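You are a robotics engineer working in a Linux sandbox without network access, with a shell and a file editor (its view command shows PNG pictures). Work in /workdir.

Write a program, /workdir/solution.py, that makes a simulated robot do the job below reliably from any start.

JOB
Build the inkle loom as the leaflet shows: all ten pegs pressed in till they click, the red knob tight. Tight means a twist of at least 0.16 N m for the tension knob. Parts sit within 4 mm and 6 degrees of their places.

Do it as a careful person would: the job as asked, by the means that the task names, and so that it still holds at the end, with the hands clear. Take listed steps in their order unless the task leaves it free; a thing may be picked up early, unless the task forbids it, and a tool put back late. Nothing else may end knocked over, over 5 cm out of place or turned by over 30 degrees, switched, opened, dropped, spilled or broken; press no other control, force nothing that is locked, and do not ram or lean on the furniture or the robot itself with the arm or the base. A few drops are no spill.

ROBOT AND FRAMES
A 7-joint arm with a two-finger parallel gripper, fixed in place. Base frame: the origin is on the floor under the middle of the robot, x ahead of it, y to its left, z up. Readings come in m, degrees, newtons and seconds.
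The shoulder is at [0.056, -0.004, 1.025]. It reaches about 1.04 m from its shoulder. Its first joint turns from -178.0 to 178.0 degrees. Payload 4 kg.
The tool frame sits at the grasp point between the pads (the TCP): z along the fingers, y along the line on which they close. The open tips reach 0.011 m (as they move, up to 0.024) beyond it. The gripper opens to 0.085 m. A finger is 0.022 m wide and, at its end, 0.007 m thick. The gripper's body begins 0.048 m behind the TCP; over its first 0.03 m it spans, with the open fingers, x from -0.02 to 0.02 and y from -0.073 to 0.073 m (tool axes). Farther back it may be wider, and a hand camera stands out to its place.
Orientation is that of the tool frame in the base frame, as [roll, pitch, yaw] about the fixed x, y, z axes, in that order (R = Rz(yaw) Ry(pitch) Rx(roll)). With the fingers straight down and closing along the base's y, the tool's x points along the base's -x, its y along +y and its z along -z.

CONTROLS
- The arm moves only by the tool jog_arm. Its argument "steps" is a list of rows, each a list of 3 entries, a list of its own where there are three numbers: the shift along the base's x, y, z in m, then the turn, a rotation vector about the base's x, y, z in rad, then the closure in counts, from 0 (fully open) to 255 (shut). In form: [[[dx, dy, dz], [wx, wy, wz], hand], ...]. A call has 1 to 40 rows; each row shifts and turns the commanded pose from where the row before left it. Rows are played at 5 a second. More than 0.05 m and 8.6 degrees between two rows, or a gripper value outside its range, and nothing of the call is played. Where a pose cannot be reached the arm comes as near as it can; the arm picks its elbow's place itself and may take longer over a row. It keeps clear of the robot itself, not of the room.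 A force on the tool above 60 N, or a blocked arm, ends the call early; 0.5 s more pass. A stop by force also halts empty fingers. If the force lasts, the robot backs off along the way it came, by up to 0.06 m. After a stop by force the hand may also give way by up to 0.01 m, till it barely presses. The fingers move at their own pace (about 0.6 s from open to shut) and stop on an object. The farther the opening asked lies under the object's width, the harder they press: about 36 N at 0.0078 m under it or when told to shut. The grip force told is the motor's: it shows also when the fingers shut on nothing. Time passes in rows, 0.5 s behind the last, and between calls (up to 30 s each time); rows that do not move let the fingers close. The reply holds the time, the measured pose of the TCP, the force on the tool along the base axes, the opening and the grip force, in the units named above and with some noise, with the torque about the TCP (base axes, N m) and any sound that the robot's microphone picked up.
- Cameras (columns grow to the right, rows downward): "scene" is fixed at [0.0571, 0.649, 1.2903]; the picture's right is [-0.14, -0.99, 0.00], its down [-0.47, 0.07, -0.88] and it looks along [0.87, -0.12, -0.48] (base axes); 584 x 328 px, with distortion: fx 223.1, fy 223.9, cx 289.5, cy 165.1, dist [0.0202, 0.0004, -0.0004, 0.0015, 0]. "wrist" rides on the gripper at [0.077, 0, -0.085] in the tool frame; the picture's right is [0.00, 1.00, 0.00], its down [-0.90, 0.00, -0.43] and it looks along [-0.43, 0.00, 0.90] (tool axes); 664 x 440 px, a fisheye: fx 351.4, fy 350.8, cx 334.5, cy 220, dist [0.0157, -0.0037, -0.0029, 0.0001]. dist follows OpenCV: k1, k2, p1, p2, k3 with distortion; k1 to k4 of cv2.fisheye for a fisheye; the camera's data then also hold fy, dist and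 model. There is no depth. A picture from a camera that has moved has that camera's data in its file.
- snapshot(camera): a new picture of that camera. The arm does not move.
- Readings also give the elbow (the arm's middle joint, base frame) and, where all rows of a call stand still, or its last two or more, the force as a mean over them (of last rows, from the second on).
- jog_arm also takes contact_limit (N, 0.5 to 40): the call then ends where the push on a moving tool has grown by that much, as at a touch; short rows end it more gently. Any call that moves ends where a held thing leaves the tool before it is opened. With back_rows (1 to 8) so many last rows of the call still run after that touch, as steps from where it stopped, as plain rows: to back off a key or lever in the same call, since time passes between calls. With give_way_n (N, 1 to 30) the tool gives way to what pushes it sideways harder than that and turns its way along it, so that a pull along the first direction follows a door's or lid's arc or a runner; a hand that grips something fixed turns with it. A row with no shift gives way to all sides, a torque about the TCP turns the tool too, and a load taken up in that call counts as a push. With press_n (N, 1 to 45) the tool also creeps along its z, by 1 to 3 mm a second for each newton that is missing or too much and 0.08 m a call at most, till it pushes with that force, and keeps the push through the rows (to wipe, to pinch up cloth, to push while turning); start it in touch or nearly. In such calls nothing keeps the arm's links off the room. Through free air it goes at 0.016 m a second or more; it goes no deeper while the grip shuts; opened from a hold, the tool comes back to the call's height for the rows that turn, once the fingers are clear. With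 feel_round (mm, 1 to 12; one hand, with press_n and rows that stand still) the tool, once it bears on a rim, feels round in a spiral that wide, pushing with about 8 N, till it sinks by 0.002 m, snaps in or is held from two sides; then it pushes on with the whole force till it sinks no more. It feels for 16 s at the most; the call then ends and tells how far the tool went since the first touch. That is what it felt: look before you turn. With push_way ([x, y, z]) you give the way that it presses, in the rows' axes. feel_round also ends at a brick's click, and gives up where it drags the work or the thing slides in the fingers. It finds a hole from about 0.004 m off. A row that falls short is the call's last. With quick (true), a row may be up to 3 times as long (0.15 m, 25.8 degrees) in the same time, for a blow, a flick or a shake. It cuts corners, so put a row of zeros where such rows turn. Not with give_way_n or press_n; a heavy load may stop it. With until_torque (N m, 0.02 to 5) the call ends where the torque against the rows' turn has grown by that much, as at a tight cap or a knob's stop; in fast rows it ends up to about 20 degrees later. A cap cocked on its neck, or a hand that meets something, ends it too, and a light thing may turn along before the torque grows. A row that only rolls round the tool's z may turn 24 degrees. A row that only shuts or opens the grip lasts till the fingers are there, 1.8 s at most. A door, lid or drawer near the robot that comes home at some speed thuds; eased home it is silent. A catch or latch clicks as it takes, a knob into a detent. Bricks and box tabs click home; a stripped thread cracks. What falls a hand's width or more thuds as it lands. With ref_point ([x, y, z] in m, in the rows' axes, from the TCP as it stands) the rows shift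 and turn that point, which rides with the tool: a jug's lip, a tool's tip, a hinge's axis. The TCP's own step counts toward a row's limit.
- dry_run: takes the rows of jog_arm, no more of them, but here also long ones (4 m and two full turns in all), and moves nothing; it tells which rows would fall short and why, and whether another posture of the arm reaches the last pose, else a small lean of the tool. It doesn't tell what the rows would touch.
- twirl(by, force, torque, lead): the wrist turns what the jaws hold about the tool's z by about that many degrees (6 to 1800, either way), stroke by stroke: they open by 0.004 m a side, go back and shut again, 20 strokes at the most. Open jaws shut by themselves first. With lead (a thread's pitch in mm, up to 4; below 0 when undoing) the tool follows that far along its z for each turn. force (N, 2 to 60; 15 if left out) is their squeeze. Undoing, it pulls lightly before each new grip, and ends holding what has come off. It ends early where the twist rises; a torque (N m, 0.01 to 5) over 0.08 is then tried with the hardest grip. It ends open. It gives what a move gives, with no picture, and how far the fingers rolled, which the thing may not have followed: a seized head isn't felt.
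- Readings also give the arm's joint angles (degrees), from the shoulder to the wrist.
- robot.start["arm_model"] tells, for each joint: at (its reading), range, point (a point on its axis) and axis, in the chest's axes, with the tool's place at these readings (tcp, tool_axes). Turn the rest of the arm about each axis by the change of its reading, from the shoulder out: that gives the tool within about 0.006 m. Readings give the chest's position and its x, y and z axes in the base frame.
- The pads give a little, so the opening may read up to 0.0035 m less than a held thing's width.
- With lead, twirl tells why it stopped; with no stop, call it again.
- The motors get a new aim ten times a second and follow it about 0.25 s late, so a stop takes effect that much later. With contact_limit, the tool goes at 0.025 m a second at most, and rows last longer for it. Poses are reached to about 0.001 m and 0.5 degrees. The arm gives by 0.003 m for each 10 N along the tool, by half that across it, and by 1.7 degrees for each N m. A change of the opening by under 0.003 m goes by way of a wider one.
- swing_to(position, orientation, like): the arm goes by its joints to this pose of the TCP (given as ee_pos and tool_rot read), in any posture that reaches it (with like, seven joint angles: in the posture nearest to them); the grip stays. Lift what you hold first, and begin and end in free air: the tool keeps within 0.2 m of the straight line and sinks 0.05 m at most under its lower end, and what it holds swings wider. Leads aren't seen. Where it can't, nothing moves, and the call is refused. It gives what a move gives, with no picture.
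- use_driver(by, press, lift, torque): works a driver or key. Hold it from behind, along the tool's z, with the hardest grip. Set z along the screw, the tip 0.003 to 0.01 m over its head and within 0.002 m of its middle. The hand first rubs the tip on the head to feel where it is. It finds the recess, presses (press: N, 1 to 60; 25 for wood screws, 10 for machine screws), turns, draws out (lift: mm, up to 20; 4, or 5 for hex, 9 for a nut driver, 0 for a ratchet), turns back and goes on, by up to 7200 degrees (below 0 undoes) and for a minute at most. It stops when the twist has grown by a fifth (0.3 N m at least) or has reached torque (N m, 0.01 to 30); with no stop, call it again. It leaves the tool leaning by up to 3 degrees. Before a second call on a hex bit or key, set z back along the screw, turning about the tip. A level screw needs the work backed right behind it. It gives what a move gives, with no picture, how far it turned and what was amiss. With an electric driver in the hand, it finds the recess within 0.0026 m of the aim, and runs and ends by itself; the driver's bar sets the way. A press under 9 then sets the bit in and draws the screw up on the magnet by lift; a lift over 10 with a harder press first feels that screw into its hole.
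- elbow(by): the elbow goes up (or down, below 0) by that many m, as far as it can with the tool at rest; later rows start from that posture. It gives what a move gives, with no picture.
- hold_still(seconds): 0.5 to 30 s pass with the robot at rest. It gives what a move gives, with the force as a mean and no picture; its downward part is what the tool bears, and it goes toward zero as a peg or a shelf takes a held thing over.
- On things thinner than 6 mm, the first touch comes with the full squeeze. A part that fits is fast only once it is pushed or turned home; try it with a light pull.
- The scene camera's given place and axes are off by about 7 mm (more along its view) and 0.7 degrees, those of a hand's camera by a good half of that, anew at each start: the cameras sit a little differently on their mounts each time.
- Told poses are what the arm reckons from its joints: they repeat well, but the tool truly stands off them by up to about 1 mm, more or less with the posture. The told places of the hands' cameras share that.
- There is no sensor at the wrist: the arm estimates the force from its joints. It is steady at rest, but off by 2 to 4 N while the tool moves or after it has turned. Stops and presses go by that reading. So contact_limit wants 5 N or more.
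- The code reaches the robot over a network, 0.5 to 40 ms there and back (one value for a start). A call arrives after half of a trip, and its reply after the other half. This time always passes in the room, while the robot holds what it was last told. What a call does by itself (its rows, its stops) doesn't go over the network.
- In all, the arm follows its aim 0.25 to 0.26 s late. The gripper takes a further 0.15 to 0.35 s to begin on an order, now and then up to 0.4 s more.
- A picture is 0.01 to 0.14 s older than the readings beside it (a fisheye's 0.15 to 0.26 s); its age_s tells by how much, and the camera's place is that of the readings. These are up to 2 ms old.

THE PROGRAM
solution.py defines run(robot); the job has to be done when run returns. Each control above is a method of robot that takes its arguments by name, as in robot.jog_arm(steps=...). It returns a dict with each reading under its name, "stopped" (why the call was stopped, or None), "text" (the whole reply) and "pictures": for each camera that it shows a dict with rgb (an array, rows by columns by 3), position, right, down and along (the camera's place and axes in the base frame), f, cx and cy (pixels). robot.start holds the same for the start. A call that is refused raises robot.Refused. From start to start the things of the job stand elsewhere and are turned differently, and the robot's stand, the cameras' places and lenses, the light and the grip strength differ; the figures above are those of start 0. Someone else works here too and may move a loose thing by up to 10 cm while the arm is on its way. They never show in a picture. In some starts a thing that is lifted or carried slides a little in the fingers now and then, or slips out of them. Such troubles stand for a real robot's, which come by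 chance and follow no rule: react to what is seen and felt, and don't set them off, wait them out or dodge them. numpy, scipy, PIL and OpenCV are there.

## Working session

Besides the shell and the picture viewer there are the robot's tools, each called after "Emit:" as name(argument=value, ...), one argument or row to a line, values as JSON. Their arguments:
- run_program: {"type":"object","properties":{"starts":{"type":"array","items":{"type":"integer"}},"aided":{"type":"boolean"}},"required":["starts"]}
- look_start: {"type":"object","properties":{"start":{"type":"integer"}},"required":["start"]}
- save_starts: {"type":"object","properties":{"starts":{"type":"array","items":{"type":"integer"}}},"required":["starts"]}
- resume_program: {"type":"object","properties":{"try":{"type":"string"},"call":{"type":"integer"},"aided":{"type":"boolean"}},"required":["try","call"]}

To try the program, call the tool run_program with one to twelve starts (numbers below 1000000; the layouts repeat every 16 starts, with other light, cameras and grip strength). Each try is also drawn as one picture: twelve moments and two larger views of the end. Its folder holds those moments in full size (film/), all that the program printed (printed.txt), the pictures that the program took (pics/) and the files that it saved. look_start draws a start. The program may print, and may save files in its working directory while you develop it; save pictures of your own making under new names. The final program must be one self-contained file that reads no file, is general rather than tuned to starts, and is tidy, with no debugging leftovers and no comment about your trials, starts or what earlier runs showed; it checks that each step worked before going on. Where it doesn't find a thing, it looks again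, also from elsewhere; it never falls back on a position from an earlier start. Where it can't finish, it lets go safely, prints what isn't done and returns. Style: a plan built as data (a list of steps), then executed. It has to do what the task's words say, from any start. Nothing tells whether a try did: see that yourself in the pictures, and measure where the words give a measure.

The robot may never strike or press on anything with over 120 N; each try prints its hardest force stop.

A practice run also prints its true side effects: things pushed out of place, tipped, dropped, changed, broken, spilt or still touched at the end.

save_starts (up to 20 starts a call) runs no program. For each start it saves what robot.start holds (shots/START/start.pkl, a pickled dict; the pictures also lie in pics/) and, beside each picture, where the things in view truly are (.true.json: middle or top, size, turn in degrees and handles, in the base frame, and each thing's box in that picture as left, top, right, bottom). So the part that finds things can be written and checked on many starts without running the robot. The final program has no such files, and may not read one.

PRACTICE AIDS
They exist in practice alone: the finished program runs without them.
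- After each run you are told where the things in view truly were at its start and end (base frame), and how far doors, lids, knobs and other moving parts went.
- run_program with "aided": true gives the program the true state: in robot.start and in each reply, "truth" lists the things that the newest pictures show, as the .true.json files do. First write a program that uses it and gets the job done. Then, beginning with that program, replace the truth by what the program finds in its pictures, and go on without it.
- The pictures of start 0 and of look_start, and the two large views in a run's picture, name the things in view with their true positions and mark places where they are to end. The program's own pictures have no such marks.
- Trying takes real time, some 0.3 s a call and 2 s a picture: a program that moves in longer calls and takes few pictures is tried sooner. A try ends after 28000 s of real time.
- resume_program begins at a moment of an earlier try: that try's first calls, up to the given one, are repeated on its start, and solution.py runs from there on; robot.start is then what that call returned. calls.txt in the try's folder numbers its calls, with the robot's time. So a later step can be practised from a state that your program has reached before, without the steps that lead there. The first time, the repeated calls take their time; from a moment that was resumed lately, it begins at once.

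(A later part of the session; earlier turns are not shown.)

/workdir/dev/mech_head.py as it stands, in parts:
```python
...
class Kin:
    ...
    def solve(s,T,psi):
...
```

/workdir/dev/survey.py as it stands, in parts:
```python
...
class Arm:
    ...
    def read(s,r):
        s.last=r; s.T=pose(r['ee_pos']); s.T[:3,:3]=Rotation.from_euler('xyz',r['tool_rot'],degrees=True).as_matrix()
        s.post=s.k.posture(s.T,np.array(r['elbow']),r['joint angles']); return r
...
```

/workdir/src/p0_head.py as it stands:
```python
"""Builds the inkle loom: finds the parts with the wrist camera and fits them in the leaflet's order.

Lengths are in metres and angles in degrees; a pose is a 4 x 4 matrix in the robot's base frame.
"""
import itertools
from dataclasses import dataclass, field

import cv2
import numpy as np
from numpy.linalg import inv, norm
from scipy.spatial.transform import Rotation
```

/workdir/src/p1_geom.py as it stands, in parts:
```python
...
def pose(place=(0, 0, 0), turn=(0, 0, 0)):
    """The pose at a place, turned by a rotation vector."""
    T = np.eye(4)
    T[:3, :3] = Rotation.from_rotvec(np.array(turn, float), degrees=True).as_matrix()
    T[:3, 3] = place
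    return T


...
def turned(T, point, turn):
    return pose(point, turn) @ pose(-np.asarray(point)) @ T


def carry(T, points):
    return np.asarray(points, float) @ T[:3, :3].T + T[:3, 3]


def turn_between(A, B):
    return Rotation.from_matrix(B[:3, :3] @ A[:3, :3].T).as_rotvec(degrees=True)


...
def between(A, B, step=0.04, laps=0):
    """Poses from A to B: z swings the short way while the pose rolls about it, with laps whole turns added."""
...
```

Emit:
run_program(
  starts=[0,4,10,14],
  aided=true,
)

```text
start 0: the program crashed; ended at 7 s after 2 calls; force stops 0; side effects: none; picture: runs/012_start0/film.png
truly, at the start (base frame, m): short post middle [0.765, -0.07, 0.758], turned -32.0 degrees; tall post middle [0.964, -0.174, 0.756], turned -98.0 degrees; medium post middle [0.855, -0.081, 0.758], turned -45.0 degrees; tension block middle [0.47, 0.157, 0.762], turned 76.0 degrees; brass washer middle [0.605, 0.095, 0.76], turned -45.0 degrees; warp peg middle [0.329, 0.386, 0.763], turned -45.0 degrees; warp peg middle [0.359, 0.356, 0.763], turned -45.0 degrees; warp peg middle [0.389, 0.326, 0.763], turned -45.0 degrees; warp peg middle [0.418, 0.297, 0.763], turned -45.0 degrees; warp peg middle [0.448, 0.267, 0.763], turned -45.0 degrees; warp peg middle [0.421, 0.478, 0.763], turned -45.0 degrees; warp peg middle [0.451, 0.448, 0.763], turned -45.0 degrees; warp peg middle [0.48, 0.418, 0.763], turned -45.0 degrees; warp peg middle [0.51, 0.389, 0.763], turned -45.0 degrees; warp peg middle [0.54, 0.359, 0.763], turned -45.0 degrees; tension knob middle [0.657, -0.062, 0.753], turned -57.0 degrees
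truly, at the end (base frame, m): short post middle [0.765, -0.07, 0.758], turned -32.0 degrees; tall post middle [0.964, -0.174, 0.756], turned -98.0 degrees; medium post middle [0.855, -0.081, 0.758], turned -45.0 degrees; tension block middle [0.47, 0.157, 0.762], turned 76.0 degrees; brass washer middle [0.605, 0.095, 0.76], turned -45.0 degrees; warp peg middle [0.329, 0.386, 0.763], turned -45.0 degrees; warp peg middle [0.359, 0.356, 0.763], turned -45.0 degrees; warp peg middle [0.389, 0.326, 0.763], turned -45.0 degrees; warp peg middle [0.418, 0.297, 0.763], turned -45.0 degrees; warp peg middle [0.448, 0.267, 0.763], turned -45.0 degrees; warp peg middle [0.421, 0.478, 0.763], turned -45.0 degrees; warp peg middle [0.451, 0.448, 0.763], turned -45.0 degrees; warp peg middle [0.48, 0.418, 0.763], turned -45.0 degrees; warp peg middle [0.51, 0.389, 0.763], turned -45.0 degrees; warp peg middle [0.54, 0.359, 0.763], turned -45.0 degrees; tension knob middle [0.657, -0.062, 0.753], turned -57.0 degrees
swing 6.8 (np.float64(25.444736220904424), 0)
Traceback (most recent call last):
  File "solution.py", line 177, in run
    A.look(b-0.08*V,0.36,0*Z,U,'mid',True); note()
    ~~~~~~^^^^^^^^^^^^^^^^^^^^^^^^^^^^^^^^
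  File "solution.py", line 168, in look
    s.snap(tag)
    ~~~~~~^^^^^
  File "solution.py", line 150, in snap
    s.pics.append(dict(tag=tag,pic=p,T=s.T,truth=r.get('truth'),width=r['grip_width'])); return r
                                                                      ~^^^^^^^^^^^^^^
KeyError: 'grip_width'

start 4: the program crashed; ended at 6 s after 2 calls; force stops 0; side effects: none; picture: runs/012_start4/film.png
truly, at the start (base frame, m): short post middle [0.781, 0.03, 0.758], turned 120.0 degrees; tall post middle [0.899, -0.069, 0.758], turned -45.0 degrees; medium post middle [0.82, -0.046, 0.758], turned -45.0 degrees; tension block middle [0.461, 0.174, 0.762], turned -60.0 degrees; brass washer middle [0.569, 0.131, 0.76], turned -45.0 degrees; warp peg middle [0.294, 0.421, 0.763], turned -45.0 degrees; warp peg middle [0.323, 0.392, 0.763], turned -45.0 degrees; warp peg middle [0.353, 0.362, 0.763], turned -45.0 degrees; warp peg middle [0.383, 0.332, 0.763], turned -45.0 degrees; warp peg middle [0.412, 0.302, 0.763], turned -45.0 degrees; warp peg middle [0.386, 0.513, 0.763], turned -45.0 degrees; warp peg middle [0.415, 0.483, 0.763], turned -45.0 degrees; warp peg middle [0.445, 0.454, 0.763], turned -45.0 degrees; warp peg middle [0.475, 0.424, 0.763], turned -45.0 degrees; warp peg middle [0.504, 0.394, 0.763], turned -45.0 degrees; tension knob middle [0.365, 0.214, 0.748], turned 90.0 degrees
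truly, at the end (base frame, m): short post middle [0.781, 0.03, 0.758], turned 120.0 degrees; tall post middle [0.899, -0.069, 0.758], turned -45.0 degrees; medium post middle [0.82, -0.046, 0.758], turned -45.0 degrees; tension block middle [0.461, 0.174, 0.762], turned -60.0 degrees; brass washer middle [0.569, 0.131, 0.76], turned -45.0 degrees; warp peg middle [0.294, 0.421, 0.763], turned -45.0 degrees; warp peg middle [0.323, 0.392, 0.763], turned -45.0 degrees; warp peg middle [0.353, 0.362, 0.763], turned -45.0 degrees; warp peg middle [0.383, 0.332, 0.763], turned -45.0 degrees; warp peg middle [0.412, 0.302, 0.763], turned -45.0 degrees; warp peg middle [0.386, 0.513, 0.763], turned -45.0 degrees; warp peg middle [0.415, 0.483, 0.763], turned -45.0 degrees; warp peg middle [0.445, 0.454, 0.763], turned -45.0 degrees; warp peg middle [0.475, 0.424, 0.763], turned -45.0 degrees; warp peg middle [0.504, 0.394, 0.763], turned -45.0 degrees; tension knob middle [0.365, 0.214, 0.748], turned 90.0 degrees
swing 6.2 (np.float64(25.455476019674183), 0)
Traceback (most recent call last):
  File "solution.py", line 177, in run
    A.look(b-0.08*V,0.36,0*Z,U,'mid',True); note()
    ~~~~~~^^^^^^^^^^^^^^^^^^^^^^^^^^^^^^^^
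  File "solution.py", line 168, in look
    s.snap(tag)
    ~~~~~~^^^^^
  File "solution.py", line 150, in snap
    s.pics.append(dict(tag=tag,pic=p,T=s.T,truth=r.get('truth'),width=r['grip_width'])); return r
                                                                      ~^^^^^^^^^^^^^^
KeyError: 'grip_width'

start 10: the program crashed; ended at 4 s after 2 calls; force stops 0; side effects: none; picture: runs/012_start10/film.png
truly, at the start (base frame, m): short post middle [0.87, 0.122, 0.758], turned 105.0 degrees; tall post middle [1.007, -0.031, 0.755], turned -163.0 degrees; medium post middle [0.635, 0.171, 0.758], turned -41.0 degrees; tension block middle [0.527, 0.315, 0.762], turned -45.0 degrees; brass washer middle [0.604, 0.237, 0.76], turned -45.0 degrees; warp peg middle [0.329, 0.527, 0.763], turned -45.0 degrees; warp peg middle [0.359, 0.498, 0.763], turned -45.0 degrees; warp peg middle [0.388, 0.468, 0.763], turned -45.0 degrees; warp peg middle [0.418, 0.438, 0.763], turned -45.0 degrees; warp peg middle [0.448, 0.409, 0.763], turned -45.0 degrees; warp peg middle [0.421, 0.619, 0.763], turned -45.0 degrees; warp peg middle [0.451, 0.59, 0.763], turned -45.0 degrees; warp peg middle [0.48, 0.56, 0.763], turned -45.0 degrees; warp peg middle [0.51, 0.53, 0.763], turned -45.0 degrees; warp peg middle [0.54, 0.5, 0.763], turned -45.0 degrees; tension knob middle [0.412, 0.324, 0.753], turned 112.0 degrees
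truly, at the end (base frame, m): short post middle [0.87, 0.122, 0.758], turned 105.0 degrees; tall post middle [1.007, -0.031, 0.755], turned -163.0 degrees; medium post middle [0.635, 0.171, 0.758], turned -41.0 degrees; tension block middle [0.527, 0.315, 0.762], turned -45.0 degrees; brass washer middle [0.604, 0.237, 0.76], turned -45.0 degrees; warp peg middle [0.329, 0.527, 0.763], turned -45.0 degrees; warp peg middle [0.359, 0.498, 0.763], turned -45.0 degrees; warp peg middle [0.388, 0.468, 0.763], turned -45.0 degrees; warp peg middle [0.418, 0.438, 0.763], turned -45.0 degrees; warp peg middle [0.448, 0.409, 0.763], turned -45.0 degrees; warp peg middle [0.421, 0.619, 0.763], turned -45.0 degrees; warp peg middle [0.451, 0.59, 0.763], turned -45.0 degrees; warp peg middle [0.48, 0.56, 0.763], turned -45.0 degrees; warp peg middle [0.51, 0.53, 0.763], turned -45.0 degrees; warp peg middle [0.54, 0.5, 0.763], turned -45.0 degrees; tension knob middle [0.412, 0.324, 0.753], turned 112.0 degrees
swing 3.5 (np.float64(26.541930016724407), 0)
Traceback (most recent call last):
  File "solution.py", line 177, in run
    A.look(b-0.08*V,0.36,0*Z,U,'mid',True); note()
    ~~~~~~^^^^^^^^^^^^^^^^^^^^^^^^^^^^^^^^
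  File "solution.py", line 168, in look
    s.snap(tag)
    ~~~~~~^^^^^
  File "solution.py", line 150, in snap
    s.pics.append(dict(tag=tag,pic=p,T=s.T,truth=r.get('truth'),width=r['grip_width'])); return r
                                                                      ~^^^^^^^^^^^^^^
KeyError: 'grip_width'

start 14: the program crashed; ended at 12 s after 2 calls; force stops 0; side effects: none; picture: runs/012_start14/film.png
truly, at the start (base frame, m): short post middle [0.853, -0.027, 0.758], turned -33.0 degrees; tall post middle [1.007, -0.14, 0.758], turned -44.0 degrees; medium post middle [0.733, -0.122, 0.758], turned 51.0 degrees; tension block middle [0.563, 0.101, 0.762], turned -128.0 degrees; brass washer middle [0.605, 0.025, 0.76], turned -45.0 degrees; warp peg middle [0.329, 0.315, 0.763], turned -45.0 degrees; warp peg middle [0.359, 0.285, 0.763], turned -45.0 degrees; warp peg middle [0.388, 0.256, 0.763], turned -45.0 degrees; warp peg middle [0.418, 0.226, 0.763], turned -45.0 degrees; warp peg middle [0.448, 0.196, 0.763], turned -45.0 degrees; warp peg middle [0.421, 0.407, 0.763], turned -45.0 degrees; warp peg middle [0.451, 0.377, 0.763], turned -45.0 degrees; warp peg middle [0.48, 0.348, 0.763], turned -45.0 degrees; warp peg middle [0.51, 0.318, 0.763], turned -45.0 degrees; warp peg middle [0.54, 0.288, 0.763], turned -45.0 degrees; tension knob middle [0.543, 0.01, 0.759], turned -161.0 degrees
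truly, at the end (base frame, m): short post middle [0.853, -0.027, 0.758], turned -33.0 degrees; tall post middle [1.007, -0.14, 0.758], turned -44.0 degrees; medium post middle [0.733, -0.122, 0.758], turned 51.0 degrees; tension block middle [0.563, 0.101, 0.762], turned -128.0 degrees; brass washer middle [0.605, 0.025, 0.76], turned -45.0 degrees; warp peg middle [0.329, 0.315, 0.763], turned -45.0 degrees; warp peg middle [0.359, 0.285, 0.763], turned -45.0 degrees; warp peg middle [0.388, 0.256, 0.763], turned -45.0 degrees; warp peg middle [0.418, 0.226, 0.763], turned -45.0 degrees; warp peg middle [0.448, 0.196, 0.763], turned -45.0 degrees; warp peg middle [0.421, 0.407, 0.763], turned -45.0 degrees; warp peg middle [0.451, 0.377, 0.763], turned -45.0 degrees; warp peg middle [0.48, 0.348, 0.763], turned -45.0 degrees; warp peg middle [0.51, 0.318, 0.763], turned -45.0 degrees; warp peg middle [0.54, 0.288, 0.763], turned -45.0 degrees; tension knob middle [0.543, 0.01, 0.759], turned -161.0 degrees
swing 11.6 (np.float64(24.43399808063336), 0)
Traceback (most recent call last):
  File "solution.py", line 177, in run
    A.look(b-0.08*V,0.36,0*Z,U,'mid',True); note()
    ~~~~~~^^^^^^^^^^^^^^^^^^^^^^^^^^^^^^^^
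  File "solution.py", line 168, in look
    s.snap(tag)
    ~~~~~~^^^^^
  File "solution.py", line 150, in snap
    s.pics.append(dict(tag=tag,pic=p,T=s.T,truth=r.get('truth'),width=r['grip_width'])); return r
                                                                      ~^^^^^^^^^^^^^^
KeyError: 'grip_width'
```

```bash
cd /workdir; sed -i "s/width=r\['grip_width'\]/width=s.last['grip_width']/" dev/survey.py; sed -i "1a import sys; sys.stdout=open('log.txt','w',buffering=1)" dev/survey.py; cat src/p0_head.py src/p1_geom.py dev/survey.py > solution.py
```

```text
(no output)
```

Emit:
run_program(
  starts=[0,4,10,14],
  aided=true,
)

```text
start 0: the program crashed; ended at 7 s after 2 calls; force stops 0; side effects: none; picture: runs/013_start0/film.png
truly, at the start (base frame, m): short post middle [0.765, -0.07, 0.758], turned -32.0 degrees; tall post middle [0.964, -0.174, 0.756], turned -98.0 degrees; medium post middle [0.855, -0.081, 0.758], turned -45.0 degrees; tension block middle [0.47, 0.157, 0.762], turned 76.0 degrees; brass washer middle [0.605, 0.095, 0.76], turned -45.0 degrees; warp peg middle [0.329, 0.386, 0.763], turned -45.0 degrees; warp peg middle [0.359, 0.356, 0.763], turned -45.0 degrees; warp peg middle [0.389, 0.326, 0.763], turned -45.0 degrees; warp peg middle [0.418, 0.297, 0.763], turned -45.0 degrees; warp peg middle [0.448, 0.267, 0.763], turned -45.0 degrees; warp peg middle [0.421, 0.478, 0.763], turned -45.0 degrees; warp peg middle [0.451, 0.448, 0.763], turned -45.0 degrees; warp peg middle [0.48, 0.418, 0.763], turned -45.0 degrees; warp peg middle [0.51, 0.389, 0.763], turned -45.0 degrees; warp peg middle [0.54, 0.359, 0.763], turned -45.0 degrees; tension knob middle [0.657, -0.062, 0.753], turned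 -57.0 degrees
truly, at the end (base frame, m): short post middle [0.765, -0.07, 0.758], turned -32.0 degrees; tall post middle [0.964, -0.174, 0.756], turned -98.0 degrees; medium post middle [0.855, -0.081, 0.758], turned -45.0 degrees; tension block middle [0.47, 0.157, 0.762], turned 76.0 degrees; brass washer middle [0.605, 0.095, 0.76], turned -45.0 degrees; warp peg middle [0.329, 0.386, 0.763], turned -45.0 degrees; warp peg middle [0.359, 0.356, 0.763], turned -45.0 degrees; warp peg middle [0.389, 0.326, 0.763], turned -45.0 degrees; warp peg middle [0.418, 0.297, 0.763], turned -45.0 degrees; warp peg middle [0.448, 0.267, 0.763], turned -45.0 degrees; warp peg middle [0.421, 0.478, 0.763], turned -45.0 degrees; warp peg middle [0.451, 0.448, 0.763], turned -45.0 degrees; warp peg middle [0.48, 0.418, 0.763], turned -45.0 degrees; warp peg middle [0.51, 0.389, 0.763], turned -45.0 degrees; warp peg middle [0.54, 0.359, 0.763], turned -45.0 degrees; tension knob middle [0.657, -0.062, 0.753], turned -57.0 degrees
Traceback (most recent call last):
  File "solution.py", line 179, in run
    b=np.array(things['loom base']['centre']); b[2]=0.751
               ~~~~~~^^^^^^^^^^^^^
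KeyError: 'loom base'

start 4: the program crashed; ended at 6 s after 2 calls; force stops 0; side effects: none; picture: runs/013_start4/film.png
truly, at the start (base frame, m): short post middle [0.781, 0.03, 0.758], turned 120.0 degrees; tall post middle [0.899, -0.069, 0.758], turned -45.0 degrees; medium post middle [0.82, -0.046, 0.758], turned -45.0 degrees; tension block middle [0.461, 0.174, 0.762], turned -60.0 degrees; brass washer middle [0.569, 0.131, 0.76], turned -45.0 degrees; warp peg middle [0.294, 0.421, 0.763], turned -45.0 degrees; warp peg middle [0.323, 0.392, 0.763], turned -45.0 degrees; warp peg middle [0.353, 0.362, 0.763], turned -45.0 degrees; warp peg middle [0.383, 0.332, 0.763], turned -45.0 degrees; warp peg middle [0.412, 0.302, 0.763], turned -45.0 degrees; warp peg middle [0.386, 0.513, 0.763], turned -45.0 degrees; warp peg middle [0.415, 0.483, 0.763], turned -45.0 degrees; warp peg middle [0.445, 0.454, 0.763], turned -45.0 degrees; warp peg middle [0.475, 0.424, 0.763], turned -45.0 degrees; warp peg middle [0.504, 0.394, 0.763], turned -45.0 degrees; tension knob middle [0.365, 0.214, 0.748], turned 90.0 degrees
truly, at the end (base frame, m): short post middle [0.781, 0.03, 0.758], turned 120.0 degrees; tall post middle [0.899, -0.069, 0.758], turned -45.0 degrees; medium post middle [0.82, -0.046, 0.758], turned -45.0 degrees; tension block middle [0.461, 0.174, 0.762], turned -60.0 degrees; brass washer middle [0.569, 0.131, 0.76], turned -45.0 degrees; warp peg middle [0.294, 0.421, 0.763], turned -45.0 degrees; warp peg middle [0.323, 0.392, 0.763], turned -45.0 degrees; warp peg middle [0.353, 0.362, 0.763], turned -45.0 degrees; warp peg middle [0.383, 0.332, 0.763], turned -45.0 degrees; warp peg middle [0.412,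 0.302, 0.763], turned -45.0 degrees; warp peg middle [0.386, 0.513, 0.763], turned -45.0 degrees; warp peg middle [0.415, 0.483, 0.763], turned -45.0 degrees; warp peg middle [0.445, 0.454, 0.763], turned -45.0 degrees; warp peg middle [0.475, 0.424, 0.763], turned -45.0 degrees; warp peg middle [0.504, 0.394, 0.763], turned -45.0 degrees; tension knob middle [0.365, 0.214, 0.748], turned 90.0 degrees
Traceback (most recent call last):
  File "solution.py", line 179, in run
    b=np.array(things['loom base']['centre']); b[2]=0.751
               ~~~~~~^^^^^^^^^^^^^
KeyError: 'loom base'

start 10: the program crashed; ended at 4 s after 2 calls; force stops 0; side effects: none; picture: runs/013_start10/film.png
truly, at the start (base frame, m): short post middle [0.87, 0.122, 0.758], turned 105.0 degrees; tall post middle [1.007, -0.031, 0.755], turned -163.0 degrees; medium post middle [0.635, 0.171, 0.758], turned -41.0 degrees; tension block middle [0.527, 0.315, 0.762], turned -45.0 degrees; brass washer middle [0.604, 0.237, 0.76], turned -45.0 degrees; warp peg middle [0.329, 0.527, 0.763], turned -45.0 degrees; warp peg middle [0.359, 0.498, 0.763], turned -45.0 degrees; warp peg middle [0.388, 0.468, 0.763], turned -45.0 degrees; warp peg middle [0.418, 0.438, 0.763], turned -45.0 degrees; warp peg middle [0.448, 0.409, 0.763], turned -45.0 degrees; warp peg middle [0.421, 0.619, 0.763], turned -45.0 degrees; warp peg middle [0.451, 0.59, 0.763], turned -45.0 degrees; warp peg middle [0.48, 0.56, 0.763], turned -45.0 degrees; warp peg middle [0.51, 0.53, 0.763], turned -45.0 degrees; warp peg middle [0.54, 0.5, 0.763], turned -45.0 degrees; tension knob middle [0.412, 0.324, 0.753], turned 112.0 degrees
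truly, at the end (base frame, m): short post middle [0.87, 0.122, 0.758], turned 105.0 degrees; tall post middle [1.007, -0.031, 0.755], turned -163.0 degrees; medium post middle [0.635, 0.171, 0.758], turned -41.0 degrees; tension block middle [0.527, 0.315, 0.762], turned -45.0 degrees; brass washer middle [0.604, 0.237, 0.76], turned -45.0 degrees; warp peg middle [0.329, 0.527, 0.763], turned -45.0 degrees; warp peg middle [0.359, 0.498, 0.763], turned -45.0 degrees; warp peg middle [0.388, 0.468, 0.763], turned -45.0 degrees; warp peg middle [0.418, 0.438, 0.763], turned -45.0 degrees; warp peg middle [0.448, 0.409, 0.763], turned -45.0 degrees; warp peg middle [0.421, 0.619, 0.763], turned -45.0 degrees; warp peg middle [0.451, 0.59, 0.763], turned -45.0 degrees; warp peg middle [0.48, 0.56, 0.763], turned -45.0 degrees; warp peg middle [0.51, 0.53, 0.763], turned -45.0 degrees; warp peg middle [0.54, 0.5, 0.763], turned -45.0 degrees; tension knob middle [0.412, 0.324, 0.753], turned 112.0 degrees
Traceback (most recent call last):
  File "solution.py", line 179, in run
    b=np.array(things['loom base']['centre']); b[2]=0.751
               ~~~~~~^^^^^^^^^^^^^
KeyError: 'loom base'

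start 14: the program crashed; ended at 12 s after 2 calls; force stops 0; side effects: none; picture: runs/013_start14/film.png
truly, at the start (base frame, m): short post middle [0.853, -0.027, 0.758], turned -33.0 degrees; tall post middle [1.007, -0.14, 0.758], turned -44.0 degrees; medium post middle [0.733, -0.122, 0.758], turned 51.0 degrees; tension block middle [0.563, 0.101, 0.762], turned -128.0 degrees; brass washer middle [0.605, 0.025, 0.76], turned -45.0 degrees; warp peg middle [0.329, 0.315, 0.763], turned -45.0 degrees; warp peg middle [0.359, 0.285, 0.763], turned -45.0 degrees; warp peg middle [0.388, 0.256, 0.763], turned -45.0 degrees; warp peg middle [0.418, 0.226, 0.763], turned -45.0 degrees; warp peg middle [0.448, 0.196, 0.763], turned -45.0 degrees; warp peg middle [0.421, 0.407, 0.763], turned -45.0 degrees; warp peg middle [0.451, 0.377, 0.763], turned -45.0 degrees; warp peg middle [0.48, 0.348, 0.763], turned -45.0 degrees; warp peg middle [0.51, 0.318, 0.763], turned -45.0 degrees; warp peg middle [0.54, 0.288, 0.763], turned -45.0 degrees; tension knob middle [0.543, 0.01, 0.759], turned -161.0 degrees
truly, at the end (base frame, m): short post middle [0.853, -0.027, 0.758], turned -33.0 degrees; tall post middle [1.007, -0.14, 0.758], turned -44.0 degrees; medium post middle [0.733, -0.122, 0.758], turned 51.0 degrees; tension block middle [0.563, 0.101, 0.762], turned -128.0 degrees; brass washer middle [0.605, 0.025, 0.76], turned -45.0 degrees; warp peg middle [0.329, 0.315, 0.763], turned -45.0 degrees; warp peg middle [0.359, 0.285, 0.763], turned -45.0 degrees; warp peg middle [0.388, 0.256, 0.763], turned -45.0 degrees; warp peg middle [0.418, 0.226, 0.763], turned -45.0 degrees; warp peg middle [0.448, 0.196, 0.763], turned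 -45.0 degrees; warp peg middle [0.421, 0.407, 0.763], turned -45.0 degrees; warp peg middle [0.451, 0.377, 0.763], turned -45.0 degrees; warp peg middle [0.48, 0.348, 0.763], turned -45.0 degrees; warp peg middle [0.51, 0.318, 0.763], turned -45.0 degrees; warp peg middle [0.54, 0.288, 0.763], turned -45.0 degrees; tension knob middle [0.543, 0.01, 0.759], turned -161.0 degrees
Traceback (most recent call last):
  File "solution.py", line 179, in run
    b=np.array(things['loom base']['centre']); b[2]=0.751
               ~~~~~~^^^^^^^^^^^^^
KeyError: 'loom base'
```

```bash
cd /workdir; ls runs/013_start0; cat runs/013_start10/log.txt | cut -c1-220; tail -qn1 runs/013_*/calls.txt
```

```text
calls.txt
film
film.png
log.txt
pics
printed.txt
solution.py
swing 3.6 (np.float64(26.27333921125822), 0)
2 6.8 s snapshot
2 3.6 s snapshot
2 11.6 s snapshot
2 6.3 s snapshot
```

```bash
cd /workdir; sed -i "s/    b=np.array(things\['loom base'\]\['centre'\]); b\[2\]=0.751/    b=np.array(things['brass washer']['centre'])-0.01*U+0.15*V; b[2]=0.751/" dev/survey.py; cat src/p0_head.py src/p1_geom.py dev/survey.py > solution.py
```

```text
(no output)
```

Emit:
run_program(
  starts=[10],
  aided=true,
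)

```text
start 10: the program ran to its end; ended at 60 s after 41 calls; force stops 0; side effects: none; picture: runs/014_start10/film.png
truly, at the start (base frame, m): short post middle [0.87, 0.122, 0.758], turned 105.0 degrees; tall post middle [1.007, -0.031, 0.755], turned -163.0 degrees; medium post middle [0.635, 0.171, 0.758], turned -41.0 degrees; tension block middle [0.527, 0.315, 0.762], turned -45.0 degrees; brass washer middle [0.604, 0.237, 0.76], turned -45.0 degrees; warp peg middle [0.329, 0.527, 0.763], turned -45.0 degrees; warp peg middle [0.359, 0.498, 0.763], turned -45.0 degrees; warp peg middle [0.388, 0.468, 0.763], turned -45.0 degrees; warp peg middle [0.418, 0.438, 0.763], turned -45.0 degrees; warp peg middle [0.448, 0.409, 0.763], turned -45.0 degrees; warp peg middle [0.421, 0.619, 0.763], turned -45.0 degrees; warp peg middle [0.451, 0.59, 0.763], turned -45.0 degrees; warp peg middle [0.48, 0.56, 0.763], turned -45.0 degrees; warp peg middle [0.51, 0.53, 0.763], turned -45.0 degrees; warp peg middle [0.54, 0.5, 0.763], turned -45.0 degrees; tension knob middle [0.412, 0.324, 0.753], turned 112.0 degrees
truly, at the end (base frame, m): short post middle [0.87, 0.122, 0.758], turned 105.0 degrees; tall post middle [1.007, -0.031, 0.755], turned -163.0 degrees; medium post middle [0.635, 0.171, 0.758], turned -41.0 degrees; tension block middle [0.527, 0.315, 0.762], turned -45.0 degrees; brass washer middle [0.604, 0.237, 0.76], turned -45.0 degrees; warp peg middle [0.329, 0.527, 0.763], turned -45.0 degrees; warp peg middle [0.359, 0.498, 0.763], turned -45.0 degrees; warp peg middle [0.388, 0.468, 0.763], turned -45.0 degrees; warp peg middle [0.418, 0.438, 0.763], turned -45.0 degrees; warp peg middle [0.448, 0.409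, 0.763], turned -45.0 degrees; warp peg middle [0.421, 0.619, 0.763], turned -45.0 degrees; warp peg middle [0.451, 0.59, 0.763], turned -45.0 degrees; warp peg middle [0.48, 0.56, 0.763], turned -45.0 degrees; warp peg middle [0.51, 0.53, 0.763], turned -45.0 degrees; warp peg middle [0.54, 0.5, 0.763], turned -45.0 degrees; project board middle [0.668, 0.315, 0.75], turned -45.0 degrees
```

```bash
cd /workdir; cat runs/014_start10/log.txt | cut -c1-220; tail -qn1 runs/014_*/calls.txt
```

```text
swing 3.5 (np.float64(26.16558994128075), 0)
left m 38 t 5.9 n 8 err [-1.   0.6  0.3] 0.31 psi 26 28 q [ 87.  32.  53.  93. -38.  45.  23.] pred [ 83.  32.  48.  92. -35.  43.  20.] None False
cal0 m 18 t 8.7 n 10 err [ 0.6 -0.2 -0.3] 0.17 psi 28 22 q [ 32.  63.  28.  30. -33.  84. 100.] pred [ 33.  64.  31.  30. -35.  84. 100.] None False
cal1 m 18 t 12.0 n 11 err [-0.3 -0.3  0.8] 0.2 psi 22 5 q [  23.   42.    9.  110. -126.   34.  145.] pred [  37.   46.   31.  109. -123.   46.  133.] None False
cal2 m 16 t 15.3 n 11 err [ 0.3  0.4 -0.1] 0.43 psi 5 -43 q [  18.   65.  -45.   35. -136.  -81.  110.] pred [ 31.  60.   6.  37.  -3.  75. -55.] None False
cal3 m 24 t 17.4 n 7 err [ 0.7 -0.  -0. ] 0.14 psi -43 -45 q [  12.   59.  -51.   56. -126.  -66.  149.] pred [  12.   58.  -51.   58. -126.  -66.  149.] None False
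right m 25 t 27.2 n 43 err [ 1.4  0.2 -1. ] 0.31 psi -45 -39 q [ -24.   53.  -47.   61. -157.  -48. -145.] pred [ -27.   54.  -56.   63. -148.  -50. -150.] None False
tall post 0 m 20 t 35.4 n 38 err [-0.1  1.2 -1.6] 0.43 psi -39 -71 q [-26.  78. -73.  50. -96. -42. 129.] pred [ -22.   67.  -43.   51. -131.  -29.  138.] None False
tall post 1 m 31 t 37.1 n 5 err [-0.  -1.4 -0.1] 0.47 psi -71 -54 q [ -9.  74. -56.  50. -78. -54. 125.] pred [-13.  79. -74.  51. -64. -62. 130.] None False
medium post 0 m 34 t 39.5 n 9 err [1.  0.4 1. ] 0.5 psi -54 -68 q [ -40.   64.  -83.  101. -108.  -49.  134.] pred [ -40.   54.  -73.  102. -122.  -39.  141.] None False
medium post 1 m 29 t 41.3 n 5 err [-0.7  1.3 -0.9] 0.46 psi -68 -48 q [ -5.  51. -65. 100. -96. -68. 110.] pred [-11.  63. -85. 102. -86. -88. 109.] None False
short post 0 m 31 t 43.5 n 7 err [ 0.4  0.  -0.6] 0.35 psi -48 -69 q [ -13.   72.  -72.   41. -114.  -68.  138.] pred [ -12.   65.  -53.   43. -135.  -61.  143.] None False
short post 1 m 29 t 45.3 n 5 err [-0.2 -0.4  0.8] 0.3 psi -69 -56 q [  3.  69. -59.  46. -98. -72. 146.] pred [ -0.  72. -74.  46. -86. -79. 146.] None False
tension knob 0 m 18 t 49.1 n 12 err [ 0.8 -0.3 -0.7] 0.35 psi -56 -63 q [-23.  62. -80. 125. -92. -39. 113.] pred [-24.  56. -77. 127. -94. -33. 113.] None False
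tension knob 1 m 14 t 51.5 n 5 err [-0.9 -0.5 -0.6] 0.39 psi -63 -47 q [ 18.  50. -66. 126. -86. -68.  84.] pred [ 13.  61. -82. 127. -85. -85.  86.] None False
brass washer 0 m 16 t 53.6 n 7 err [ 0.6 -0.5  0.3] 0.25 psi -47 -64 q [ -31.   65.  -76.  105. -103.  -42.  128.] pred [ -28.   53.  -63.  106. -118.  -29.  136.] None False
brass washer 1 m 31 t 55.4 n 5 err [-0.2  1.   0.2] 0.18 psi -64 -46 q [  2.  53. -60. 105. -90. -64. 104.] pred [ -5.  64. -78. 106. -83. -81. 105.] None False
tension block 0 m 30 t 57.0 n 5 err [ 0.3 -0.1  0.4] 0.62 psi -46 -63 q [ -23.   63.  -77.  110. -101.  -41.  124.] pred [ -21.   51.  -64.  112. -116.  -27.  133.] None False
tension block 1 m 30 t 58.7 n 5 err [ 0.3 -1.2  0.1] 0.51 psi -63 -45 q [ 11.  51. -61. 111. -89. -64.  99.] pred [  5.  62. -79. 112. -84. -81. 101.] None False
pegs m 30 t 60.3 n 5 err [-0.4  0.8 -0.7] 0.43 psi -45 -52 q [ 17.  57. -66. 113. -72. -54.  84.] pred [ 17.  52. -63. 115. -73. -49.  82.] None False
41 60.3 s snapshot
```

```bash
cd /workdir; cat > dev/pinv_test.py <<'EOF'
import sys,re,pickle
exec(open('src/p0_head.py').read()+open('src/p1_geom.py').read())
np.set_printoptions(precision=3,suppress=True,linewidth=160)
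st=pickle.load(open('shots/10/start.pkl','rb')); m=st['arm_model']
print({k:np.round(v,3).tolist() if not isinstance(v,str) else v for k,v in m.items()})
pts=np.array(m['point'])+st['chest position']; ax=np.array(m['axis']); at=np.array(m['at'])
T0=pose(np.array(m['tcp'])+st['chest position']); T0[:3,:3]=np.array(m['tool_axes']).T
def fk(q):
    G=np.eye(4); J=[]
    for i in range(7):
        J.append((carry(G,pts[i]),G[:3,:3]@ax[i])); G=G@turned(np.eye(4),pts[i],ax[i]*(q[i]-at[i]))
    T=G@T0
    return T,np.array([np.r_[np.cross(a,T[:3,3]-p),a] for p,a in J]).T
pics=pickle.load(open('runs/014_start10/survey.pkl','rb'))
qs=[np.array(re.search(r' q \[(.*?)\]',l).group(1).split(),float) for l in open('runs/014_start10/log.txt') if ' q ' in l]
ns=[int(re.search(r' n (\d+)',l).group(1)) for l in open('runs/014_start10/log.txt') if ' q ' in l]
print(fk(qs[0])[0],pics[1]['T'])
for i in range(len(qs)-1):
    A,B=pics[i+1]['T'],pics[i+2]['T']
    path=min((between(A,B,laps=l) for l in (0,1,-1)),key=lambda p:abs(len(p)-ns[i+1]))
    q=qs[i].copy()
    for G in path:
        for _ in range(4):
            T,J=fk(q); e=np.r_[G[:3,3]-T[:3,3],np.radians(turn_between(T,G))]
            q+=np.degrees(J.T@np.linalg.solve(J@J.T+1e-5*np.eye(6),e))*0.6
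    T,J=fk(q); e=np.r_[G[:3,3]-T[:3,3],np.radians(turn_between(T,G))]; q+=np.degrees(J.T@np.linalg.solve(J@J.T+1e-5*np.eye(6),e))
    print(pics[i+2]['tag'],qs[i+1],(q-qs[i+1]).round())
EOF
python dev/pinv_test.py
```

```text
Traceback (most recent call last):
  File "/workdir/dev/pinv_test.py", line 5, in <module>
    print({k:np.round(v,3).tolist() if not isinstance(v,str) else v for k,v in m.items()})
             ~~~~~~~~^^^^^
numpy._core._exceptions._UFuncOutputCastingError: Cannot cast ufunc 'multiply' output from dtype('float64') to dtype('bool') with casting rule 'same_kind'
```

```bash
cd /workdir; sed -i '5s/.*/print(m)/' dev/pinv_test.py; python dev/pinv_test.py
```

```text
{'at': [69.36, 5.19, 0.03, 90.66, 0.04, 84.08, 110.5], 'range': [[-175.0, 175.0], [-126.0, 126.0], [-175.0, 175.0], [2.0, 145.0], [-175.0, 175.0], [-117.0, 117.0], [-175.0, 175.0]], 'point': [[0.06, 0.0, -0.1284], [0.065, -0.0019, 0.0], [0.0777, 0.0137, 0.2095], [0.0784, 0.0337, 0.419], [0.1457, 0.2299, 0.3978], [0.1827, 0.3286, 0.387], [0.1827, 0.3288, 0.2196]], 'axis': [[0.0, 0.0, 1.0], [-0.9358, 0.3525, 0.0], [-0.0319, -0.0846, -0.9959], [-0.9356, 0.3529, 0.0], [-0.3511, -0.9308, 0.1018], [-0.9357, 0.3529, -0.0007], [-0.0012, -0.001, 1.0]], 'slides': [False, False, False, False, False, False, False], 'tcp': [0.1829, 0.329, 0.0775], 'tool_axes': [[-1.0, 0.0028, -0.0012], [0.0028, 1.0, 0.001], [0.0012, 0.001, -1.0]]}
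[[ 0.641  0.709  0.295  0.426]
 [ 0.637 -0.705  0.311  0.466]
 [ 0.429 -0.011 -0.903  0.983]
 [ 0.     0.     0.     1.   ]] [[ 0.639  0.706  0.307  0.431]
 [ 0.639 -0.709  0.3    0.462]
 [ 0.429  0.005 -0.903  0.981]
 [ 0.     0.     0.     1.   ]]
cal0 [ 32.  63.  28.  30. -33.  84. 100.] [-0.  0.  0.  1. -0.  0. -0.]
cal1 [  23.   42.    9.  110. -126.   34.  145.] [-3.  0. -3. -0. -1. -1.  3.]
cal2 [  18.   65.  -45.   35. -136.  -81.  110.] [  23.   -2.   92.    2.   95.  162. -152.]
cal3 [  12.   59.  -51.   56. -126.  -66.  149.] [ 0.  1. -0.  0.  1. -0.  0.]
right [ -24.   53.  -47.   61. -157.  -48. -145.] [ 21.  -8.  50.   1. -54.  -1.  31.]
tall post 0 [-26.  78. -73.  50. -96. -42. 129.] [-1.  0. -0. -0.  0. -1. -0.]
tall post 1 [ -9.  74. -56.  50. -78. -54. 125.] [ 0. -0.  1. -0. -0.  1.  0.]
medium post 0 [ -40.   64.  -83.  101. -108.  -49.  134.] [-0.  0. -0. -0.  0. -1. -1.]
medium post 1 [ -5.  51. -65. 100. -96. -68. 110.] [-0.  0.  0.  0. -0. -0.  0.]
short post 0 [ -13.   72.  -72.   41. -114.  -68.  138.] [-0.  0. -1.  0.  0. -0.  0.]
short post 1 [  3.  69. -59.  46. -98. -72. 146.] [-0. -0. -0. -0. -0. -0.  0.]
tension knob 0 [-23.  62. -80. 125. -92. -39. 113.] [-0. -1.  1.  0. -0.  1. -0.]
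tension knob 1 [ 18.  50. -66. 126. -86. -68.  84.] [-0.  0. -0.  1.  1.  0.  0.]
brass washer 0 [ -31.   65.  -76.  105. -103.  -42.  128.] [-0. -0.  0. -0. -0.  0.  0.]
brass washer 1 [  2.  53. -60. 105. -90. -64. 104.] [-0.  0.  0. -0. -0.  0. -0.]
tension block 0 [ -23.   63.  -77.  110. -101.  -41.  124.] [-0. -0.  0.  0. -0. -0. -0.]
tension block 1 [ 11.  51. -61. 111. -89. -64.  99.] [-0.  0. -0.  0. -0.  1.  0.]
pegs [ 17.  57. -66. 113. -72. -54.  84.] [ 0. -0. -0.  0. -0.  0. -0.]
```

Emit:
run_program(
  starts=[0,4,7,8,12,14],
  aided=true,
)

```text
start 0: the program ran to its end; ended at 50 s after 40 calls; force stops 0; side effects: none; picture: runs/015_start0/film.png
truly, at the start (base frame, m): short post middle [0.765, -0.07, 0.758], turned -32.0 degrees; tall post middle [0.964, -0.174, 0.756], turned -98.0 degrees; medium post middle [0.855, -0.081, 0.758], turned -45.0 degrees; tension block middle [0.47, 0.157, 0.762], turned 76.0 degrees; brass washer middle [0.605, 0.095, 0.76], turned -45.0 degrees; warp peg middle [0.329, 0.386, 0.763], turned -45.0 degrees; warp peg middle [0.359, 0.356, 0.763], turned -45.0 degrees; warp peg middle [0.389, 0.326, 0.763], turned -45.0 degrees; warp peg middle [0.418, 0.297, 0.763], turned -45.0 degrees; warp peg middle [0.448, 0.267, 0.763], turned -45.0 degrees; warp peg middle [0.421, 0.478, 0.763], turned -45.0 degrees; warp peg middle [0.451, 0.448, 0.763], turned -45.0 degrees; warp peg middle [0.48, 0.418, 0.763], turned -45.0 degrees; warp peg middle [0.51, 0.389, 0.763], turned -45.0 degrees; warp peg middle [0.54, 0.359, 0.763], turned -45.0 degrees; tension knob middle [0.657, -0.062, 0.753], turned -57.0 degrees
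truly, at the end (base frame, m): short post middle [0.765, -0.07, 0.758], turned -32.0 degrees; tall post middle [0.964, -0.174, 0.756], turned -98.0 degrees; medium post middle [0.855, -0.081, 0.758], turned -45.0 degrees; tension block middle [0.47, 0.157, 0.762], turned 76.0 degrees; brass washer middle [0.605, 0.095, 0.76], turned -45.0 degrees; warp peg middle [0.329, 0.386, 0.763], turned -45.0 degrees; warp peg middle [0.359, 0.356, 0.763], turned -45.0 degrees; warp peg middle [0.389, 0.326, 0.763], turned -45.0 degrees; warp peg middle [0.418, 0.297, 0.763], turned -45.0 degrees; warp peg middle [0.448, 0.267, 0.763], turned -45.0 degrees; warp peg middle [0.421, 0.478, 0.763], turned -45.0 degrees; warp peg middle [0.451, 0.448, 0.763], turned -45.0 degrees; warp peg middle [0.48, 0.418, 0.763], turned -45.0 degrees; warp peg middle [0.51, 0.389, 0.763], turned -45.0 degrees; warp peg middle [0.54, 0.359, 0.763], turned -45.0 degrees; project board middle [0.668, 0.173, 0.75], turned -45.0 degrees

start 4: the program ran to its end; ended at 60 s after 41 calls; force stops 0; side effects: none; picture: runs/015_start4/film.png
truly, at the start (base frame, m): short post middle [0.781, 0.03, 0.758], turned 120.0 degrees; tall post middle [0.899, -0.069, 0.758], turned -45.0 degrees; medium post middle [0.82, -0.046, 0.758], turned -45.0 degrees; tension block middle [0.461, 0.174, 0.762], turned -60.0 degrees; brass washer middle [0.569, 0.131, 0.76], turned -45.0 degrees; warp peg middle [0.294, 0.421, 0.763], turned -45.0 degrees; warp peg middle [0.323, 0.392, 0.763], turned -45.0 degrees; warp peg middle [0.353, 0.362, 0.763], turned -45.0 degrees; warp peg middle [0.383, 0.332, 0.763], turned -45.0 degrees; warp peg middle [0.412, 0.302, 0.763],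 turned -45.0 degrees; warp peg middle [0.386, 0.513, 0.763], turned -45.0 degrees; warp peg middle [0.415, 0.483, 0.763], turned -45.0 degrees; warp peg middle [0.445, 0.454, 0.763], turned -45.0 degrees; warp peg middle [0.475, 0.424, 0.763], turned -45.0 degrees; warp peg middle [0.504, 0.394, 0.763], turned -45.0 degrees; tension knob middle [0.365, 0.214, 0.748], turned 90.0 degrees
truly, at the end (base frame, m): short post middle [0.781, 0.03, 0.758], turned 120.0 degrees; tall post middle [0.899, -0.069, 0.758], turned -45.0 degrees; medium post middle [0.82, -0.046, 0.758], turned -45.0 degrees; tension block middle [0.461, 0.174, 0.762], turned -60.0 degrees; brass washer middle [0.569, 0.131, 0.76], turned -45.0 degrees; warp peg middle [0.294, 0.421, 0.763], turned -45.0 degrees; warp peg middle [0.323, 0.392, 0.763], turned -45.0 degrees; warp peg middle [0.353, 0.362, 0.763], turned -45.0 degrees; warp peg middle [0.383, 0.332, 0.763], turned -45.0 degrees; warp peg middle [0.412, 0.302, 0.763], turned -45.0 degrees; warp peg middle [0.386, 0.513, 0.763], turned -45.0 degrees; warp peg middle [0.415, 0.483, 0.763], turned -45.0 degrees; warp peg middle [0.445, 0.454, 0.763], turned -45.0 degrees; warp peg middle [0.475, 0.424, 0.763], turned -45.0 degrees; warp peg middle [0.504, 0.394, 0.763], turned -45.0 degrees; tension knob middle [0.365, 0.214, 0.748], turned 90.0 degrees

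start 7: the program ran to its end; ended at 52 s after 40 calls; force stops 0; side effects: none; picture: runs/015_start7/film.png
truly, at the start (base frame, m): short post middle [0.719, 0.026, 0.758], turned -45.0 degrees; tall post middle [0.864, -0.034, 0.758], turned -45.0 degrees; medium post middle [0.784, -0.011, 0.758], turned -45.0 degrees; tension block middle [0.442, 0.237, 0.762], turned 73.0 degrees; brass washer middle [0.534, 0.166, 0.76], turned -45.0 degrees; warp peg middle [0.258, 0.456, 0.763], turned -45.0 degrees; warp peg middle [0.288, 0.427, 0.763], turned -45.0 degrees; warp peg middle [0.318, 0.397, 0.763], turned -45.0 degrees; warp peg middle [0.348, 0.367, 0.763], turned -45.0 degrees; warp peg middle [0.377, 0.338, 0.763], turned -45.0 degrees; warp peg middle [0.35, 0.548, 0.763], turned -45.0 degrees; warp peg middle [0.38, 0.519, 0.763], turned -45.0 degrees; warp peg middle [0.41, 0.489, 0.763], turned -45.0 degrees; warp peg middle [0.439, 0.459, 0.763], turned -45.0 degrees; warp peg middle [0.469, 0.43, 0.763], turned -45.0 degrees; tension knob middle [0.511, 0.084, 0.754], turned 110.0 degrees
truly, at the end (base frame, m): short post middle [0.719, 0.026, 0.758], turned -45.0 degrees; tall post middle [0.864, -0.034, 0.758], turned -45.0 degrees; medium post middle [0.784, -0.011, 0.758], turned -45.0 degrees; tension block middle [0.442, 0.237, 0.762], turned 73.0 degrees; brass washer middle [0.534, 0.166, 0.76], turned -45.0 degrees; warp peg middle [0.258, 0.456, 0.763], turned -45.0 degrees; warp peg middle [0.288, 0.427, 0.763], turned -45.0 degrees; warp peg middle [0.318, 0.397, 0.763], turned -45.0 degrees; warp peg middle [0.348, 0.367, 0.763], turned -45.0 degrees; warp peg middle [0.377, 0.338, 0.763],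 turned -45.0 degrees; warp peg middle [0.35, 0.548, 0.763], turned -45.0 degrees; warp peg middle [0.38, 0.519, 0.763], turned -45.0 degrees; warp peg middle [0.41, 0.489, 0.763], turned -45.0 degrees; warp peg middle [0.439, 0.459, 0.763], turned -45.0 degrees; warp peg middle [0.469, 0.43, 0.763], turned -45.0 degrees; tension knob middle [0.511, 0.084, 0.754], turned 110.0 degrees

start 8: the program ran to its end; ended at 79 s after 44 calls; force stops 0; side effects: none; picture: runs/015_start8/film.png
truly, at the start (base frame, m): short post middle [0.866, -0.032, 0.758], turned 50.0 degrees; tall post middle [0.838, -0.223, 0.756], turned 156.0 degrees; medium post middle [0.657, -0.083, 0.758], turned -10.0 degrees; tension block middle [0.398, 0.123, 0.762], turned 9.0 degrees; brass washer middle [0.498, 0.06, 0.76], turned -45.0 degrees; warp peg middle [0.223, 0.35, 0.763], turned -45.0 degrees; warp peg middle [0.253, 0.321, 0.763], turned -45.0 degrees; warp peg middle [0.282, 0.291, 0.763], turned -45.0 degrees; warp peg middle [0.312, 0.261, 0.763], turned -45.0 degrees; warp peg middle [0.342, 0.232, 0.763], turned -45.0 degrees; warp peg middle [0.315, 0.442, 0.763], turned -45.0 degrees; warp peg middle [0.345, 0.413, 0.763], turned -45.0 degrees; warp peg middle [0.374, 0.383, 0.763], turned -45.0 degrees; warp peg middle [0.404, 0.353, 0.763], turned -45.0 degrees; warp peg middle [0.434, 0.324, 0.763], turned -45.0 degrees; tension knob middle [0.763, 0.008, 0.759], turned -171.0 degrees
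truly, at the end (base frame, m): short post middle [0.866, -0.032, 0.758], turned 50.0 degrees; tall post middle [0.838, -0.223, 0.756], turned 156.0 degrees; medium post middle [0.657, -0.083, 0.758], turned -10.0 degrees; tension block middle [0.398, 0.123, 0.762], turned 9.0 degrees; brass washer middle [0.498, 0.06, 0.76], turned -45.0 degrees; warp peg middle [0.223, 0.35, 0.763], turned -45.0 degrees; warp peg middle [0.253, 0.321, 0.763], turned -45.0 degrees; warp peg middle [0.282, 0.291, 0.763], turned -45.0 degrees; warp peg middle [0.312, 0.261, 0.763], turned -45.0 degrees; warp peg middle [0.342, 0.232, 0.763], turned -45.0 degrees; warp peg middle [0.315, 0.442, 0.763], turned -45.0 degrees; warp peg middle [0.345, 0.413, 0.763], turned -45.0 degrees; warp peg middle [0.374, 0.383, 0.763], turned -45.0 degrees; warp peg middle [0.404, 0.353, 0.763], turned -45.0 degrees; warp peg middle [0.434, 0.324, 0.763], turned -45.0 degrees; tension knob middle [0.763, 0.008, 0.759], turned -171.0 degrees

start 12: the program ran to its end; ended at 61 s after 41 calls; force stops 0; side effects: none; picture: runs/015_start12/film.png
truly, at the start (base frame, m): short post middle [0.682, 0.139, 0.758], turned -142.0 degrees; tall post middle [0.893, 0.115, 0.758], turned -88.0 degrees; medium post middle [0.61, 0.059, 0.757], turned -128.0 degrees; tension block middle [0.494, 0.307, 0.762], turned 119.0 degrees; brass washer middle [0.534, 0.237, 0.76], turned -45.0 degrees; warp peg middle [0.258, 0.527, 0.763], turned -45.0 degrees; warp peg middle [0.288, 0.497, 0.763], turned -45.0 degrees; warp peg middle [0.318, 0.468, 0.763], turned -45.0 degrees; warp peg middle [0.348, 0.438, 0.763], turned -45.0 degrees; warp peg middle [0.377, 0.408, 0.763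], turned -45.0 degrees; warp peg middle [0.35, 0.619, 0.763], turned -45.0 degrees; warp peg middle [0.38, 0.589, 0.763], turned -45.0 degrees; warp peg middle [0.41, 0.56, 0.763], turned -45.0 degrees; warp peg middle [0.439, 0.53, 0.763], turned -45.0 degrees; warp peg middle [0.469, 0.5, 0.763], turned -45.0 degrees; tension knob middle [0.835, 0.235, 0.759], turned 38.0 degrees
truly, at the end (base frame, m): short post middle [0.682, 0.139, 0.758], turned -142.0 degrees; tall post middle [0.893, 0.115, 0.758], turned -88.0 degrees; medium post middle [0.61, 0.059, 0.757], turned -128.0 degrees; tension block middle [0.494, 0.307, 0.762], turned 119.0 degrees; brass washer middle [0.534, 0.237, 0.76], turned -45.0 degrees; warp peg middle [0.258, 0.527, 0.763], turned -45.0 degrees; warp peg middle [0.288, 0.497, 0.763], turned -45.0 degrees; warp peg middle [0.318, 0.468, 0.763], turned -45.0 degrees; warp peg middle [0.348, 0.438, 0.763], turned -45.0 degrees; warp peg middle [0.377, 0.408, 0.763], turned -45.0 degrees; warp peg middle [0.35, 0.619, 0.763], turned -45.0 degrees; warp peg middle [0.38, 0.589, 0.763], turned -45.0 degrees; warp peg middle [0.41, 0.56, 0.763], turned -45.0 degrees; warp peg middle [0.439, 0.53, 0.763], turned -45.0 degrees; warp peg middle [0.469, 0.5, 0.763], turned -45.0 degrees; tension knob middle [0.835, 0.235, 0.759], turned 38.0 degrees

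start 14: the program ran to its end; ended at 56 s after 40 calls; force stops 0; side effects: none; picture: runs/015_start14/film.png
truly, at the start (base frame, m): short post middle [0.853, -0.027, 0.758], turned -33.0 degrees; tall post middle [1.007, -0.14, 0.758], turned -44.0 degrees; medium post middle [0.733, -0.122, 0.758], turned 51.0 degrees; tension block middle [0.563, 0.101, 0.762], turned -128.0 degrees; brass washer middle [0.605, 0.025, 0.76], turned -45.0 degrees; warp peg middle [0.329, 0.315, 0.763], turned -45.0 degrees; warp peg middle [0.359, 0.285, 0.763], turned -45.0 degrees; warp peg middle [0.388, 0.256, 0.763], turned -45.0 degrees; warp peg middle [0.418, 0.226, 0.763], turned -45.0 degrees; warp peg middle [0.448, 0.196, 0.763], turned -45.0 degrees; warp peg middle [0.421, 0.407, 0.763], turned -45.0 degrees; warp peg middle [0.451, 0.377, 0.763], turned -45.0 degrees; warp peg middle [0.48, 0.348, 0.763], turned -45.0 degrees; warp peg middle [0.51, 0.318, 0.763], turned -45.0 degrees; warp peg middle [0.54, 0.288, 0.763], turned -45.0 degrees; tension knob middle [0.543, 0.01, 0.759], turned -161.0 degrees
truly, at the end (base frame, m): short post middle [0.853, -0.027, 0.758], turned -33.0 degrees; tall post middle [1.007, -0.14, 0.758], turned -44.0 degrees; medium post middle [0.733, -0.122, 0.758], turned 51.0 degrees; tension block middle [0.563, 0.101, 0.762], turned -128.0 degrees; brass washer middle [0.605, 0.025, 0.76], turned -45.0 degrees; warp peg middle [0.329, 0.315, 0.763], turned -45.0 degrees; warp peg middle [0.359, 0.285, 0.763], turned -45.0 degrees; warp peg middle [0.388, 0.256, 0.763], turned -45.0 degrees; warp peg middle [0.418, 0.226, 0.763], turned -45.0 degrees; warp peg middle [0.448, 0.196, 0.763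], turned -45.0 degrees; warp peg middle [0.421, 0.407, 0.763], turned -45.0 degrees; warp peg middle [0.451, 0.377, 0.763], turned -45.0 degrees; warp peg middle [0.48, 0.348, 0.763], turned -45.0 degrees; warp peg middle [0.51, 0.318, 0.763], turned -45.0 degrees; warp peg middle [0.54, 0.288, 0.763], turned -45.0 degrees; project board middle [0.668, 0.103, 0.75], turned -45.0 degrees
```

```bash
cd /workdir; tail -qn1 runs/015_*/calls.txt; grep -l True runs/015_*/log.txt
```

```text
40 50.4 s snapshot
41 61.1 s snapshot
40 55.8 s snapshot
41 59.8 s snapshot
40 51.5 s snapshot
44 79.4 s snapshot
runs/015_start4/log.txt
```

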